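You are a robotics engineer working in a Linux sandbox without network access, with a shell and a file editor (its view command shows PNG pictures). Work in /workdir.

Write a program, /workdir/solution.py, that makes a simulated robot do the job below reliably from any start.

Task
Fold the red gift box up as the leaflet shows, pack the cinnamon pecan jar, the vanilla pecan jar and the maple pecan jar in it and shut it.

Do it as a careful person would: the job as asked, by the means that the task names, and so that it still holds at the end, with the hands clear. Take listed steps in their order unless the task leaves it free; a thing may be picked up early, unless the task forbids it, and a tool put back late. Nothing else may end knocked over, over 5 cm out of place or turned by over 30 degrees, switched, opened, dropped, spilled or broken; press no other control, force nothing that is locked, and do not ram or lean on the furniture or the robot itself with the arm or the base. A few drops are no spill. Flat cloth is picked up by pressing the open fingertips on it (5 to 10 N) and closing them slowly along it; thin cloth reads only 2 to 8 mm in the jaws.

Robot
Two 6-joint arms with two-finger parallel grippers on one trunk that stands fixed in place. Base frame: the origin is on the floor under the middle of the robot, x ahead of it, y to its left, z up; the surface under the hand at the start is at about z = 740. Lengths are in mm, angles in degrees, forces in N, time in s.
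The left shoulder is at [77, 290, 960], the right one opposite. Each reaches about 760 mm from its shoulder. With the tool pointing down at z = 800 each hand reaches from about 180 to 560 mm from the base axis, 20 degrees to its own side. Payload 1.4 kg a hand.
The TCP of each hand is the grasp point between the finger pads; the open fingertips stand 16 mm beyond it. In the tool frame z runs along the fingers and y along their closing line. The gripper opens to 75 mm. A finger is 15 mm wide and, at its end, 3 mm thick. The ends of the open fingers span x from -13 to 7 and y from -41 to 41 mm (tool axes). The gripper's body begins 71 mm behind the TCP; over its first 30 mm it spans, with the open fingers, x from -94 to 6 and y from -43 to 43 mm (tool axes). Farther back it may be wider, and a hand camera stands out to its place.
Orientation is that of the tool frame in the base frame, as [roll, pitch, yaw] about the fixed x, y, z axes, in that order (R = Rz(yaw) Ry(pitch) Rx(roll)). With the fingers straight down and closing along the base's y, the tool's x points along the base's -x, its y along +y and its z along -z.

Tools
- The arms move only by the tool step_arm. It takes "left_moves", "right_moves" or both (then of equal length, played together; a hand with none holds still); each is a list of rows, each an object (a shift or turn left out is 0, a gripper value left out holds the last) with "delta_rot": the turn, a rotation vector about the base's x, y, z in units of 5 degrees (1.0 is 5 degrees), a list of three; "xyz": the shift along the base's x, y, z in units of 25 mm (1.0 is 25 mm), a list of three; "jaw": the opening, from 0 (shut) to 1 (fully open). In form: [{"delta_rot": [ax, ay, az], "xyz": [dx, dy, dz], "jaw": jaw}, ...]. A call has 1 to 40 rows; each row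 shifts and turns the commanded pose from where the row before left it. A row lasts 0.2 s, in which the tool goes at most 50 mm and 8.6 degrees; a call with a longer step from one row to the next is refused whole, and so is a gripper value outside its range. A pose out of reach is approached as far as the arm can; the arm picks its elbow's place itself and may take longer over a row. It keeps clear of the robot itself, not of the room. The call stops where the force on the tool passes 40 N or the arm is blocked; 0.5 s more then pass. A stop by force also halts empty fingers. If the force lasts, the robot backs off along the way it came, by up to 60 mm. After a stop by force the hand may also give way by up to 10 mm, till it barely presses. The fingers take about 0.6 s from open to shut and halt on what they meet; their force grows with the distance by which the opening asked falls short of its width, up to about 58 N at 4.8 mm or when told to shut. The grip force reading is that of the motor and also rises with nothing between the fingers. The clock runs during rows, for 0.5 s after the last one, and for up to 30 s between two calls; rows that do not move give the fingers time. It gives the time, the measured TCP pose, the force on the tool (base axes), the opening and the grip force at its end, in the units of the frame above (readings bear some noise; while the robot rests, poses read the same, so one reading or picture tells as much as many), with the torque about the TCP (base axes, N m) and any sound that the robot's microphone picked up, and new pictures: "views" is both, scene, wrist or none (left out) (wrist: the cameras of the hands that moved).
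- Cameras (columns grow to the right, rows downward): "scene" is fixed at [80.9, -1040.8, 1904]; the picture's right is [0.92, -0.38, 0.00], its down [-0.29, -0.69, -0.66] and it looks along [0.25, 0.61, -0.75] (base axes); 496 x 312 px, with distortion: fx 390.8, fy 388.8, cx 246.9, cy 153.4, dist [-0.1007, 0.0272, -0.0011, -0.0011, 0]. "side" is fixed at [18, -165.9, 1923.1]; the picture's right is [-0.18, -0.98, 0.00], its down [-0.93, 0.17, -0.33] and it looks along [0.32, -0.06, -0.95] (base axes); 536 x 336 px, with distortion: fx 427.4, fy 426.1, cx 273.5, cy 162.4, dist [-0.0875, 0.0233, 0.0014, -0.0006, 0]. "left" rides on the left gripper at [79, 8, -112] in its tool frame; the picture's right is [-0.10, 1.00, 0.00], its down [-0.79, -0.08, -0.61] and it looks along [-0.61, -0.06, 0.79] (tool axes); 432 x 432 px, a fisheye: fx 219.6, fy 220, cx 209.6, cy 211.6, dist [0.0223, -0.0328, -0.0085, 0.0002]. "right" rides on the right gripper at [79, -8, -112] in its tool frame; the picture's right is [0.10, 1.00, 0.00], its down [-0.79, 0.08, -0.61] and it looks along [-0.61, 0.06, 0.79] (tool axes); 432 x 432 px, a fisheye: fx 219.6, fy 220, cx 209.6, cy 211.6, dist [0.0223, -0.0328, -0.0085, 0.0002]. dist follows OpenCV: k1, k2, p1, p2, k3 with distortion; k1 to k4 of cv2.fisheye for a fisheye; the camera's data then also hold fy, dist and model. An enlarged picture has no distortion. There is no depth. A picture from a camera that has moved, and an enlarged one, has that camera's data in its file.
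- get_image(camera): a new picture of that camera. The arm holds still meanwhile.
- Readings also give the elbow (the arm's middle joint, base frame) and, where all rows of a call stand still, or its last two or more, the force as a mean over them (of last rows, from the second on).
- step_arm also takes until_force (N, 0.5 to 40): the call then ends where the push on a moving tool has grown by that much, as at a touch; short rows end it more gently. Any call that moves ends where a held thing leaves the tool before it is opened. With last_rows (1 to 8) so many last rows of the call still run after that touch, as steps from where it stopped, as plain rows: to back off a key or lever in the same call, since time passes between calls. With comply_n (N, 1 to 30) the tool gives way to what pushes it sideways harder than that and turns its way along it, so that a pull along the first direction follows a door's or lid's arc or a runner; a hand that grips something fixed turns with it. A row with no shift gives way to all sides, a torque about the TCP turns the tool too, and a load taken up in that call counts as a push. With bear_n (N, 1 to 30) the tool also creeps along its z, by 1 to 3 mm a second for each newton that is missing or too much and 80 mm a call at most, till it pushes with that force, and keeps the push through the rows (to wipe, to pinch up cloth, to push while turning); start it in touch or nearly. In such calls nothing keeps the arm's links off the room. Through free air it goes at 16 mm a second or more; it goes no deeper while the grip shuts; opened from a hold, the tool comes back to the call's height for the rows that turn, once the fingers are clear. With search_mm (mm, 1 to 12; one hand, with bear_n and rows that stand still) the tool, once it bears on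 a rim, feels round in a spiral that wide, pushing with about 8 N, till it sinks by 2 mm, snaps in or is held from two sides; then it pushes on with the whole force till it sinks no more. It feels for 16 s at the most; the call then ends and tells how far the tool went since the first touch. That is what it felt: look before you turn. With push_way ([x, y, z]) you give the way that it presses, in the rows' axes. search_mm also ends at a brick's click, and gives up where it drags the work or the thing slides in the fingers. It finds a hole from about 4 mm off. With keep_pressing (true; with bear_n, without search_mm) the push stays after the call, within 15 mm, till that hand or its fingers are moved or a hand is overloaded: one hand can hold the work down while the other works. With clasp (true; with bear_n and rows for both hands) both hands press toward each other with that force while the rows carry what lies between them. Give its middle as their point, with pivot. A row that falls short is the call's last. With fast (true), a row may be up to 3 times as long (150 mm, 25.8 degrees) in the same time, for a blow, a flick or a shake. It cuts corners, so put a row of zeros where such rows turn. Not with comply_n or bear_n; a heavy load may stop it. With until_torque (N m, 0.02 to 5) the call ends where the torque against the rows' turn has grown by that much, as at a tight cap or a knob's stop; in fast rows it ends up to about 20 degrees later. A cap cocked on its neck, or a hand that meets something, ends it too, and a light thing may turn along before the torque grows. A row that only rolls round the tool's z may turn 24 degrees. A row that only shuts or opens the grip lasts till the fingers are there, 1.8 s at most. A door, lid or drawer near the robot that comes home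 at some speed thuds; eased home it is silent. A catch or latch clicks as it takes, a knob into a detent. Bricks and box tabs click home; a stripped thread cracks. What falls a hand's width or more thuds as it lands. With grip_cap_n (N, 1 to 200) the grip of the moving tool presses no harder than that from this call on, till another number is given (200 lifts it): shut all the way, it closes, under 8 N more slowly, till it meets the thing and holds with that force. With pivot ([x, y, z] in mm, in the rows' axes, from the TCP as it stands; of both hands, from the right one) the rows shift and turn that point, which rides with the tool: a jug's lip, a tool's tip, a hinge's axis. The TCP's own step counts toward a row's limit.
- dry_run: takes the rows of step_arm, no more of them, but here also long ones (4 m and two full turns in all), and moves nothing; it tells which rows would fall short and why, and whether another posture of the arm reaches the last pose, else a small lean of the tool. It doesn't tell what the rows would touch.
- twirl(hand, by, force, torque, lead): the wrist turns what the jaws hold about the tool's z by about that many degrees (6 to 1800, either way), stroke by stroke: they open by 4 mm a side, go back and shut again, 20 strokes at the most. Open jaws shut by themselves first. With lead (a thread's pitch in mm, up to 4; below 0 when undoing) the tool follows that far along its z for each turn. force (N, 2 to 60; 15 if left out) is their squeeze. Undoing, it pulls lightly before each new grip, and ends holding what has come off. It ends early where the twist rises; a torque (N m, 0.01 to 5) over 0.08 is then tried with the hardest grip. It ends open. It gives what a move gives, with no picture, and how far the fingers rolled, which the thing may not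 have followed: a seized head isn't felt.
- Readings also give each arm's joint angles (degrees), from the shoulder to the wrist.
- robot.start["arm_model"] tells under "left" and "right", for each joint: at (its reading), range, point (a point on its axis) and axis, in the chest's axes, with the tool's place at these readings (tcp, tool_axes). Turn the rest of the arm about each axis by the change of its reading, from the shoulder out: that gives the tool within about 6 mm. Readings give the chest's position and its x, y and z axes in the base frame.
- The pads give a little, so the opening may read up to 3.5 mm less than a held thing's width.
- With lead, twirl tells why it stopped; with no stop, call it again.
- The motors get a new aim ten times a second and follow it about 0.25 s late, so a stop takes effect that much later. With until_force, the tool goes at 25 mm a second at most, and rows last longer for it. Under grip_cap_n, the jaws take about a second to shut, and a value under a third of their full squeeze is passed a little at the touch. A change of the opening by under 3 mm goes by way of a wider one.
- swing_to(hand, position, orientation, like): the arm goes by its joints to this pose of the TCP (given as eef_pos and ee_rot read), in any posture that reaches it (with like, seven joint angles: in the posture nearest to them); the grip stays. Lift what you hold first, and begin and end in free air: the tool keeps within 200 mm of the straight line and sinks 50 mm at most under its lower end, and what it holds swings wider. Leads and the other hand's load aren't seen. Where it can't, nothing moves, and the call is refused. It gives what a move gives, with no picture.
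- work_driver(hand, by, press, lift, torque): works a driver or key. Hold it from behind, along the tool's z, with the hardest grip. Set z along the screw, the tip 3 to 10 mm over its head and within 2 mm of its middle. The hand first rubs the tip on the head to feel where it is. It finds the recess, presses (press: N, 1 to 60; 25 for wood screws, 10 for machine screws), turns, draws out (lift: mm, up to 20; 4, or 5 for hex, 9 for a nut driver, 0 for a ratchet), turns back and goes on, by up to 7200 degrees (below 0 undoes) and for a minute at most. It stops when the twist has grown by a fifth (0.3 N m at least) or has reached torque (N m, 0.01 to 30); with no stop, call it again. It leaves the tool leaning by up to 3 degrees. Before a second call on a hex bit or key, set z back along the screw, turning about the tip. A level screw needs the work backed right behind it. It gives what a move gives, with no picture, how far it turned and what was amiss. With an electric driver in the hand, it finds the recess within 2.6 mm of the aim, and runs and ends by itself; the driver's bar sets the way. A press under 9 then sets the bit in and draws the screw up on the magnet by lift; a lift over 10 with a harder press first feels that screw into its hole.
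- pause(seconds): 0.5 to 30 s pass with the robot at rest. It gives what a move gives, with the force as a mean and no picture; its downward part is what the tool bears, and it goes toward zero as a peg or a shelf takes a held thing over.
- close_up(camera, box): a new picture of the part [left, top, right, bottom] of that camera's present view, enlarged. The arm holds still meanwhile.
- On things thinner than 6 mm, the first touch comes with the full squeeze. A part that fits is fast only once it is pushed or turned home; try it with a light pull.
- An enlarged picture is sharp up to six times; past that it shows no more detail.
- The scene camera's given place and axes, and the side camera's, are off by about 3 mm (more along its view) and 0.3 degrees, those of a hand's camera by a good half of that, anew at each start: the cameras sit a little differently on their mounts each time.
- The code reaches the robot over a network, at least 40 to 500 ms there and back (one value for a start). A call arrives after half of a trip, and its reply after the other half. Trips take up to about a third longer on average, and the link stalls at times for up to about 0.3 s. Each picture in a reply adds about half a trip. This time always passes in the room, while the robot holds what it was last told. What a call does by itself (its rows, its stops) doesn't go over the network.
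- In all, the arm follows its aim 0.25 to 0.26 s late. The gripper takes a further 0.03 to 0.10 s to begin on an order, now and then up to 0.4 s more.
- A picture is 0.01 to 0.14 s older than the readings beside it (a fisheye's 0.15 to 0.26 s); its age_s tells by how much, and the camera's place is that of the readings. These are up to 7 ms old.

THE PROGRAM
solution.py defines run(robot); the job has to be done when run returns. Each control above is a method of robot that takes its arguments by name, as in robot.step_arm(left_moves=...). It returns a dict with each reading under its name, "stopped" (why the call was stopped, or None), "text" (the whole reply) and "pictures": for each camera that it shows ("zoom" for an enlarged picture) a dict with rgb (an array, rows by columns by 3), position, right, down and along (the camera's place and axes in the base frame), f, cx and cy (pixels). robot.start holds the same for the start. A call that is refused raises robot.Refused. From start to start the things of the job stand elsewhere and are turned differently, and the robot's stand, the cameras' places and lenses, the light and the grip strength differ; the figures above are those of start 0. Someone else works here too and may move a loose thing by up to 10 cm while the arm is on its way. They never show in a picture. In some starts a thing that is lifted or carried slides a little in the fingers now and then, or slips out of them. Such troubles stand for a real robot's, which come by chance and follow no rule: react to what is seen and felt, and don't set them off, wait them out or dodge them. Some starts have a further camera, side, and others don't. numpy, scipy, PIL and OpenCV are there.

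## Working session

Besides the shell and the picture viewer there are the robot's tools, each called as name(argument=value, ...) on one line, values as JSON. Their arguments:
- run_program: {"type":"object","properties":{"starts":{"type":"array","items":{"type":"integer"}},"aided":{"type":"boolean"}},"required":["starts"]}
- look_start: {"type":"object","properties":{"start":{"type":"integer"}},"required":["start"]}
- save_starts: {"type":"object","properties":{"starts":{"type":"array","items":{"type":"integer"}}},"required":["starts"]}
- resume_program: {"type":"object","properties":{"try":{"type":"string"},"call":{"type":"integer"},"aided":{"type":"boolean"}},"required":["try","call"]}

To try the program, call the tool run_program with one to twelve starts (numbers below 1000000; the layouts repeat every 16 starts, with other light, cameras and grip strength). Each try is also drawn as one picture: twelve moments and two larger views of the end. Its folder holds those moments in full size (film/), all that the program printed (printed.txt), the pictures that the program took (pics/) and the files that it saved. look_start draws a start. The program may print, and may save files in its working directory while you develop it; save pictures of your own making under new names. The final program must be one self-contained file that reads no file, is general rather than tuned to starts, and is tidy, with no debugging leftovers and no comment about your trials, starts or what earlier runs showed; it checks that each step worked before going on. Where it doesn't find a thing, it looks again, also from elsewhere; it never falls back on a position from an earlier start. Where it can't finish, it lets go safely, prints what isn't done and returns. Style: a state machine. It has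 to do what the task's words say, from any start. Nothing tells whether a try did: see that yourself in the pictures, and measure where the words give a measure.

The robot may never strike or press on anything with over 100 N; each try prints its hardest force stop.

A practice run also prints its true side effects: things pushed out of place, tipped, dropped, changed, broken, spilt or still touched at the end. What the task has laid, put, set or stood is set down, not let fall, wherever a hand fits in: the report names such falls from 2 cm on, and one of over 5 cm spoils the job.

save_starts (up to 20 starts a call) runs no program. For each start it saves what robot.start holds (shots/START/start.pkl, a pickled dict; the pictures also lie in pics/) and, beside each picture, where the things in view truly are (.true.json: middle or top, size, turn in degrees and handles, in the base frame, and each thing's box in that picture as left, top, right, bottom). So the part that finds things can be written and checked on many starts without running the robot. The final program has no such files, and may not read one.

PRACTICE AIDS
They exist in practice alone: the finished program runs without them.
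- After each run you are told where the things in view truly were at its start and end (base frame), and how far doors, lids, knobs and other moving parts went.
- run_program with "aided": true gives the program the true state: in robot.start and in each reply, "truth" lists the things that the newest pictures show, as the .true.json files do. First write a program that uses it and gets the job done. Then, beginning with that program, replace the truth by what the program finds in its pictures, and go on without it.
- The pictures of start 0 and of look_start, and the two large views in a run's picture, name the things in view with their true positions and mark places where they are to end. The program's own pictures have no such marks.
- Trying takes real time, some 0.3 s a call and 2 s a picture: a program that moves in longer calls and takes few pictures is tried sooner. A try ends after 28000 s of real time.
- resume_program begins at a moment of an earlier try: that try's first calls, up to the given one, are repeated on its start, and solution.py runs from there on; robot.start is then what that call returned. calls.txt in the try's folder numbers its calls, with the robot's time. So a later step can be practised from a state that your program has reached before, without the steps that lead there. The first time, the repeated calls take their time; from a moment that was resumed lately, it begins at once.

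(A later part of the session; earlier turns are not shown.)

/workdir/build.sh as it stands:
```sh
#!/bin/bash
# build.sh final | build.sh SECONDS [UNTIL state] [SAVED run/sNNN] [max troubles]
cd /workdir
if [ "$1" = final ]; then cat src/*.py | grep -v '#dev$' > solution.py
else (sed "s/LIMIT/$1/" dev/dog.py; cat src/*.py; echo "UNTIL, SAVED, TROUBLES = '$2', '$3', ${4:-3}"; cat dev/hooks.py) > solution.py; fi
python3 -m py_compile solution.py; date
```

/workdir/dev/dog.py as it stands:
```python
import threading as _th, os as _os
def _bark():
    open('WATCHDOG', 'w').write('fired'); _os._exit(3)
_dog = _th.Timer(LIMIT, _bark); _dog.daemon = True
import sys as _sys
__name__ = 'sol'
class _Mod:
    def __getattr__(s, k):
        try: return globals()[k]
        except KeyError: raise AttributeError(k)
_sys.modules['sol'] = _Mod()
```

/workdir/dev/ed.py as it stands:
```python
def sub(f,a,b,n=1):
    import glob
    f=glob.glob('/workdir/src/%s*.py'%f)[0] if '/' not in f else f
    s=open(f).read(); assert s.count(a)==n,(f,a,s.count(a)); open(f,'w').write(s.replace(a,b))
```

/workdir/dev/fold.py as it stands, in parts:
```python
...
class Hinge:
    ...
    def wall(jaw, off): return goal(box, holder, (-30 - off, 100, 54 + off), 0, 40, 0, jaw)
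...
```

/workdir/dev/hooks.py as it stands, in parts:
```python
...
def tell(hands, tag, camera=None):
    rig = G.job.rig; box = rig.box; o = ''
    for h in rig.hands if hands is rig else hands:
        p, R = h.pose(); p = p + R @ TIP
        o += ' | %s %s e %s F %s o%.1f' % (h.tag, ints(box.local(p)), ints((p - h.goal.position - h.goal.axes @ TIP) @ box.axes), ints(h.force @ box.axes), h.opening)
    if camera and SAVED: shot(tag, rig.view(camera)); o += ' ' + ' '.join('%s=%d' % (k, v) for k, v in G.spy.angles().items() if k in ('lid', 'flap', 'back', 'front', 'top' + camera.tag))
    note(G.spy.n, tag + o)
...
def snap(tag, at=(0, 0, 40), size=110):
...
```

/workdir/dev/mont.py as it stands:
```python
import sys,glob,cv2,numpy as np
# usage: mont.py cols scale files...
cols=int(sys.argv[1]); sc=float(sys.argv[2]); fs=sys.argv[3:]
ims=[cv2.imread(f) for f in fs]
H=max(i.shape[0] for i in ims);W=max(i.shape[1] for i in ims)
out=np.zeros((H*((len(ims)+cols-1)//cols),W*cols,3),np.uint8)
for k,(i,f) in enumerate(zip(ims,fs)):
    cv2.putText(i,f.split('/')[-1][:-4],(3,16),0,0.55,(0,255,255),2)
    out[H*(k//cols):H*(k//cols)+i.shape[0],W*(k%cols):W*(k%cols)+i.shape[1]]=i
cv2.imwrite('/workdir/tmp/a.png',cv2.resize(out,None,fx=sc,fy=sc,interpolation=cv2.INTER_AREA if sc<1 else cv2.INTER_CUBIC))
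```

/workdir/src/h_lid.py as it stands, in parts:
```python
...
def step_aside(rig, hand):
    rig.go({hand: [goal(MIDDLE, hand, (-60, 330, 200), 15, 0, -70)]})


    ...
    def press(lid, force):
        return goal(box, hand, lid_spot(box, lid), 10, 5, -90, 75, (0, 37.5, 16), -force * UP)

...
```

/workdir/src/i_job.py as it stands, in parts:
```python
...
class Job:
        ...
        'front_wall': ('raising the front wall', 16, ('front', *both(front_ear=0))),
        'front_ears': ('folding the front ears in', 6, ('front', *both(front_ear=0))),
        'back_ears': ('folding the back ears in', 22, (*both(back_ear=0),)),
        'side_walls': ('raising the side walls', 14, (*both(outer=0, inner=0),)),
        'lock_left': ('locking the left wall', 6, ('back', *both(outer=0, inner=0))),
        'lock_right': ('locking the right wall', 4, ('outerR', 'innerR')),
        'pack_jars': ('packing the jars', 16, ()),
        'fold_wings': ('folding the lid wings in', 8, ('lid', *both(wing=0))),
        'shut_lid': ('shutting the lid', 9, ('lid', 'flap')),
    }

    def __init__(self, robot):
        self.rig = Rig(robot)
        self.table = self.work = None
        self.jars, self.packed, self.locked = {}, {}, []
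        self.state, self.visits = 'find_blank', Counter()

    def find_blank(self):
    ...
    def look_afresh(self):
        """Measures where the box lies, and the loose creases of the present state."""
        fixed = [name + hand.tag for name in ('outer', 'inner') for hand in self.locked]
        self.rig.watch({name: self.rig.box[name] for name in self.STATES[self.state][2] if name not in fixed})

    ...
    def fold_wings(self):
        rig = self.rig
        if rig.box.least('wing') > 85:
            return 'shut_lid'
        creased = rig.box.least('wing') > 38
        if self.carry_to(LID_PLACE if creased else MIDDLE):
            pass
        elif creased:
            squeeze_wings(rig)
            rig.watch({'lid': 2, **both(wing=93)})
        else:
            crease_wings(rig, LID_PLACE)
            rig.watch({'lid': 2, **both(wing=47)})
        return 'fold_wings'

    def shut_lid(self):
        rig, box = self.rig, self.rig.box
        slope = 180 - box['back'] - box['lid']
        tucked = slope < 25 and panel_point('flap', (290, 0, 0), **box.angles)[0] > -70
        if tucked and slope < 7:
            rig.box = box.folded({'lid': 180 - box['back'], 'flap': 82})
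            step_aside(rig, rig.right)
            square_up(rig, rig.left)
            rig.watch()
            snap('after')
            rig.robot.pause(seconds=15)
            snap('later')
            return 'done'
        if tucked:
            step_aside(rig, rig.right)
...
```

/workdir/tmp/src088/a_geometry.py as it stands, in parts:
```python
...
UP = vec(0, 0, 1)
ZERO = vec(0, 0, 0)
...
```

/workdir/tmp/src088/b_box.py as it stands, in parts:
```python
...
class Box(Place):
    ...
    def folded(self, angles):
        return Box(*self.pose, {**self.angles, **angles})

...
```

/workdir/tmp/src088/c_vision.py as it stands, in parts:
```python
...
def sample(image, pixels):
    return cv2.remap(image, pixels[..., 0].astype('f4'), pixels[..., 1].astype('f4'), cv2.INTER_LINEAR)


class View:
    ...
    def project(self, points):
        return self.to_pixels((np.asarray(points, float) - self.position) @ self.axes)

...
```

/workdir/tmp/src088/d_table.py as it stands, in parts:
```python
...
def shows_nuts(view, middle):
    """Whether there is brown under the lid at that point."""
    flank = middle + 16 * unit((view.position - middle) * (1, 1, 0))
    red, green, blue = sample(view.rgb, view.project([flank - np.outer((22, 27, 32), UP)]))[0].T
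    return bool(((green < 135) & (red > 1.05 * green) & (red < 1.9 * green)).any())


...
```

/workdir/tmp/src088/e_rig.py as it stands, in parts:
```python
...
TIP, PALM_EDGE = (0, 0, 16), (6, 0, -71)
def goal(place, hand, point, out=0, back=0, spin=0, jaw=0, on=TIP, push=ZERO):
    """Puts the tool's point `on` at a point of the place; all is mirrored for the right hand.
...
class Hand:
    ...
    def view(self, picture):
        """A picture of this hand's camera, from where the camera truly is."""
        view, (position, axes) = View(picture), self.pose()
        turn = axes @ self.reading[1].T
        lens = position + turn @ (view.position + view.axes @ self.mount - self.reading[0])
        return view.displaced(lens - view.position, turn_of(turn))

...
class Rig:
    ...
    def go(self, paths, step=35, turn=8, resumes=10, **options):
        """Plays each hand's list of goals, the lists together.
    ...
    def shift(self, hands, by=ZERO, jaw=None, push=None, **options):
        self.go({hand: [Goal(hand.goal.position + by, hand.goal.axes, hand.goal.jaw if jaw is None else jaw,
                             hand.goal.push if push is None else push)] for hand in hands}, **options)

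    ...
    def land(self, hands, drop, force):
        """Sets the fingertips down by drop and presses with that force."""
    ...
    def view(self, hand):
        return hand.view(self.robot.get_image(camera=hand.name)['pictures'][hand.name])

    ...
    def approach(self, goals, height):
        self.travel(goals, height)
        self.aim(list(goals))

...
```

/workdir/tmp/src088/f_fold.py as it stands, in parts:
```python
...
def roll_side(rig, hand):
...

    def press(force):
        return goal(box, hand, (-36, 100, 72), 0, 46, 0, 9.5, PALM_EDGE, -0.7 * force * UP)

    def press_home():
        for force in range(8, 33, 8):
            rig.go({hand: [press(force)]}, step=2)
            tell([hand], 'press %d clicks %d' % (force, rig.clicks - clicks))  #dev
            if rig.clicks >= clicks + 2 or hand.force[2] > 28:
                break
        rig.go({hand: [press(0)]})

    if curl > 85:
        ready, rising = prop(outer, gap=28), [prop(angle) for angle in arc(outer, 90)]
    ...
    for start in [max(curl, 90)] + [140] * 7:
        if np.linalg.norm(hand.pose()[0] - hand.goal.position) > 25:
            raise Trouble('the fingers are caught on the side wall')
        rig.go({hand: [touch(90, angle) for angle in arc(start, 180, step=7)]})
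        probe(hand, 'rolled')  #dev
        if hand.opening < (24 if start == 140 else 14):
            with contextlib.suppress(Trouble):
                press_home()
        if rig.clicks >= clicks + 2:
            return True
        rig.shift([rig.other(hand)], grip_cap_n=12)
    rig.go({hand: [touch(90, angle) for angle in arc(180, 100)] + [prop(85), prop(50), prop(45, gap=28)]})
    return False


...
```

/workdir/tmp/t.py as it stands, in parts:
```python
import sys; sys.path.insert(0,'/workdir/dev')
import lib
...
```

```bash
cd /workdir && cp tmp/src088/h_lid.py tmp/src088/i_job.py src/ && cat > /tmp/e1.py <<'E'
import sys; sys.path.insert(0,'/workdir/dev')
from ed import sub
s=open('/workdir/src/h_lid.py').read()
s+='''def close_gap(rig, hand):
    """Pinches the shut lid and the front wall together, one fingertip on the lid and the other before the wall."""
    box = rig.box = rig.box.folded({'lid': 180 - rig.box['back'], 'flap': 82})

    def span(jaw, force, lift=0):
        return goal(box, hand, (0.4 * (jaw - 75), 26, 65 + lift), 5, 14, -90, jaw, (0, jaw / 2, 16), -force * UP)

    rig.approach({hand: span(75, 0, 35)}, 100)
    rig.go({hand: [span(75, 0)] + [span(75, 10)] * 3 + [span(jaw, 10) for jaw in range(73, 48, -2)]}, step=15)
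    tell([hand], 'gap closed')  #dev
    rig.box = box.folded({'front': 90, 'back': 89, 'lid': 93, 'flap': 86})
    rig.go({hand: [span(49, 0), span(55, 0, 5), span(60, 0, 45)]})


def flatten_rims(rig):
    """Presses the tops of both side walls level."""
    rig.approach({hand: goal(rig.box, hand, (0, 95.5, 90), 2, 12, jaw=2) for hand in rig.hands}, 90)
    rig.land(rig.hands, 21, 22)
    tell(rig, 'rims')  #dev
    rig.shift(rig.hands, 25 * UP, push=ZERO)


'''
open('/workdir/src/h_lid.py','w').write(s)
sub('i',"""        if tucked and slope < 7:
            return 'done'
""","""        if tucked and slope < 7:
            return 'done' if self.visits['square_up'] else 'square_up'
""")
sub('i',"""        'shut_lid': ('shutting the lid', 9, ('lid', 'flap')),
""","""        'shut_lid': ('shutting the lid', 12, ('lid', 'flap')),
        'square_up': ('pressing the shut box square', 3, ('lid', 'flap')),
""")
sub('i',"""        return 'shut_lid'

    def let_go""","""        return 'shut_lid'

    def square_up(self):
        rig = self.rig
        step_aside(rig, rig.right)
        close_gap(rig, rig.left)
        flatten_rims(rig)
        self.look_afresh()
        snap('end')  #dev
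        return 'shut_lid'

    def let_go""")
sub('d',"    red, green, blue = sample(view.rgb, view.project([flank","    red, green, _ = sample(view.rgb, view.project([flank")
E
python3 /tmp/e1.py && ./build.sh 900 "" 087_start108/s566 0
```

```text
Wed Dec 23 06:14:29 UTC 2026
```

resume_program(try="087_start108", call=566, aided=true)

```text
start 108: the program ran to its end; ended at 1077 s after 27 calls; force stops 0; side effects: none; picture: runs/091_start108/film.png
truly, at the start (base frame, mm): red gift box middle [346.0, 105.0, 741.0], turned 142.0 degrees; cinnamon pecan jar middle [531.0, 373.0, 761.0], turned 173.0 degrees; red gift box inside top [343.0, 102.0, 743.0], turned 142.0 degrees; vanilla pecan jar middle [393.0, 444.0, 761.0], turned -38.0 degrees; maple pecan jar middle [206.0, -441.0, 761.0], turned -162.0 degrees; red gift box lid middle [236.0, -33.0, 741.0], turned to -0.0 degrees (shut 90.0, open 0.0); red gift box back wall middle [290.0, 35.0, 741.0], turned to -0.0 degrees (shut 90.0, open 0.0); red gift box right front ear middle [302.0, 251.0, 741.0], turned to -0.0 degrees (shut 90.0, open 0.0); large flame ring middle [255.0, 330.0, 749.0], turned -81.0 degrees; red gift box left lid wing middle [327.0, -105.0, 741.0], turned to 0.0 degrees (shut 90.0, open 0.0); red gift box left back ear middle [389.0, -41.0, 741.0], turned to 0.0 degrees (shut 90.0, open 0.0); red gift box tuck flap middle [184.0, -99.0, 741.0], turned to -0.0 degrees (shut 90.0, open 0.0); red gift box right lid wing middle [145.0, 39.0, 741.0], turned to 0.0 degrees (shut 90.0, open 0.0); red gift box front wall middle [401.0, 175.0, 741.0], turned to 0.0 degrees (shut 90.0, open 0.0); red gift box right back ear middle [193.0, 114.0, 741.0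], turned to 0.0 degrees (shut 90.0, open 0.0); red gift box right outer wall middle [239.0, 189.0, 741.0], turned to -0.0 degrees (shut 90.0, open 0.0)
truly, at the end (base frame, mm): red gift box middle [411.0, 24.0, 741.0], turned -91.0 degrees; red gift box right wall top middle [409.0, -76.0, 807.0], turned to 82.3 degrees (shut 90.0, open 0.0); red gift box left wall top middle [413.0, 125.0, 806.0], turned to 92.5 degrees (shut 90.0, open 0.0); red gift box right lid wing middle [414.0, -67.0, 780.0], turned to 92.1 degrees (shut 90.0, open 0.0); red gift box left lid wing middle [417.0, 115.0, 780.0], turned to 92.4 degrees (shut 90.0, open 0.0); red gift box right outer wall middle [409.0, -79.0, 774.0], turned to 89.6 degrees (shut 90.0, open 0.0); red gift box right inner wall middle [409.0, -72.0, 775.0], turned to 97.0 degrees (shut 90.0, open 0.0); red gift box left outer wall middle [413.0, 128.0, 774.0], turned to 89.6 degrees (shut 90.0, open 0.0); red gift box left inner wall middle [413.0, 121.0, 774.0], turned to 86.9 degrees (shut 90.0, open 0.0); red gift box left front ear middle [382.0, 125.0, 772.0], turned to 89.5 degrees (shut 90.0, open 0.0); red gift box lid middle [415.0, 24.0, 804.0], turned to 94.1 degrees (shut 90.0, open 0.0); red gift box front wall middle [355.0, 26.0, 774.0], turned to 91.1 degrees (shut 90.0, open 0.0); red gift box tuck flap middle [359.0, 25.0, 773.0], turned to 85.3 degrees (shut 90.0, open 0.0); red gift box back wall middle [469.0, 23.0, 774.0], turned to 88.3 degrees (shut 90.0, open 0.0); large flame ring middle [255.0, 330.0, 749.0], turned -81.0 degrees; ramekin middle [395.0, -370.0, 763.0], turned -86.0 degrees
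truly, parts that move: red gift box lid turns from 90 (shut) to 0 (open) degrees: -0 at the start, -0 to 95.5 on the way, 94.1 at the end; red gift box back wall turns from 90 (shut) to 0 (open) degrees: -0 at the start, -0 to 89.4 on the way, 88.3 at the end; red gift box right front ear turns from 90 (shut) to 0 (open) degrees: -0 at the start, -0 to 89.5 on the way, 89.5 at the end; red gift box left lid wing turns from 90 (shut) to 0 (open) degrees: 0 at the start, 0 to 92.4 on the way, 92.4 at the end; red gift box left back ear turns from 90 (shut) to 0 (open) degrees: 0 at the start, 0 to 89.5 on the way, 89.5 at the end; red gift box tuck flap turns from 90 (shut) to 0 (open) degrees: -0 at the start, -0 to 86.4 on the way, 85.3 at the end; red gift box right lid wing turns from 90 (shut) to 0 (open) degrees: 0 at the start, 0 to 92.1 on the way, 92.1 at the end; red gift box front wall turns from 90 (shut) to 0 (open) degrees: 0 at the start, 0 to 91.1 on the way, 91.1 at the end
```

```bash
cd /workdir && cat runs/091_start108/log.txt | sed 's/ [bf]e[LR]=90//g; s/ outer[LR]=90//g' | cut -c1-260; python3 dev/mont.py 4 0.8 runs/091_start108/*end*.jpg
```

```text
# 567 shut_lid t=1034 real=1
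# 567 square_up t=1034 real=1
  570 aim  err 1,7,-1 L196/0.97(2,3,2) 
  573 gap closed | L -32,26,60 e 2,1,1 F 0,-3,13 o50.7
  577 aim  err 0,7,-1 L154/0.96(-1,-1,0) R141/0.85(0,2,-1) 
  583 rims | L -2,96,68 e -2,1,-1 F 1,-1,21 o2.0 | R -2,-96,68 e -2,-1,-1 F 2,1,22 o1.6
  587 look 411,31,-1 err 0,7,0 L283/0.86(-1,-2,-1) R283/0.93(0,2,-2) lid=87/94 flap=90/85
  593 end | L -13,148,283 e 1,-2,-2 F 0,-2,-2 o74.8 | R -4,-151,282 e 2,-1,-3 F 0,1,1 o75.0
     true 411,24,-1,0 back=88 flap=85 front=91 innerL=87 innerR=97 lid=94 topL=92 topR=82 wingL=92 wingR=92
# 593 shut_lid t=1070 real=50
# END done t=1070 real=50 cpu=1
```

View /workdir/tmp/a.png

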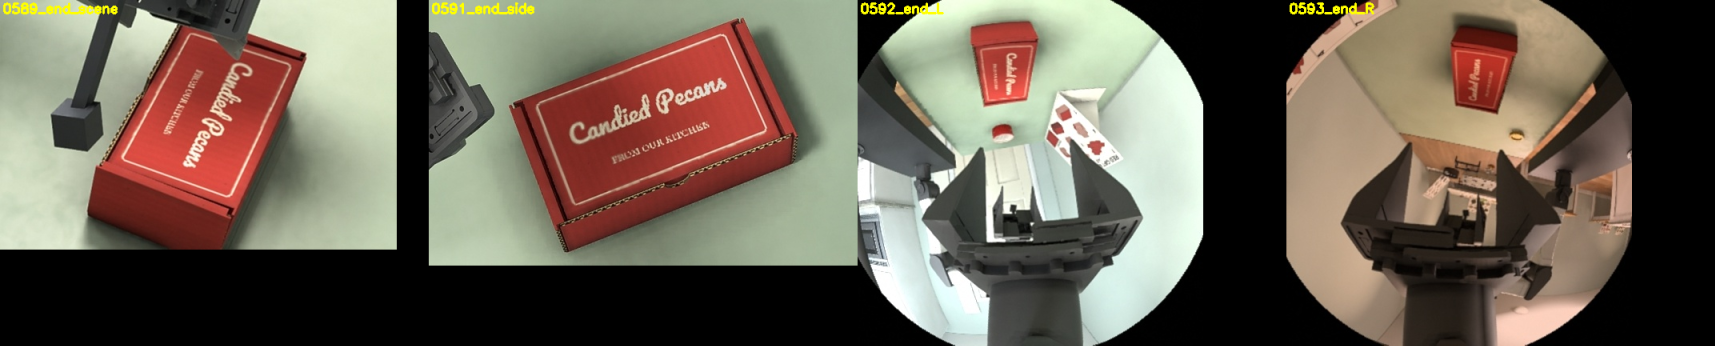

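```bash
cd /workdir && cat > /tmp/e1.py <<'E'
import sys; sys.path.insert(0,'/workdir/dev')
from ed import sub
sub('f','''    def press(force):
        return goal(box, hand, (-36, 100, 72), 0, 46, 0, 9.5, PALM_EDGE, -0.7 * force * UP)
''','''    def press(force, jaw=9.5):
        return goal(box, hand, (-36, 100, 72), 0, 46, 0, jaw, PALM_EDGE, -0.7 * force * UP)
''')
sub('f','''                break
        rig.go({hand: [press(0)]})
''','''                break
        if rig.clicks >= clicks + 2:
            rig.go({hand: [press(16, jaw=13)] * 4})
            tell([hand], 'seated')  #dev
        rig.shift([hand], push=ZERO)
''')
E
python3 /tmp/e1.py && ./build.sh 3300 "" "" 8
```

```text
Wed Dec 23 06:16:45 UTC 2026
```

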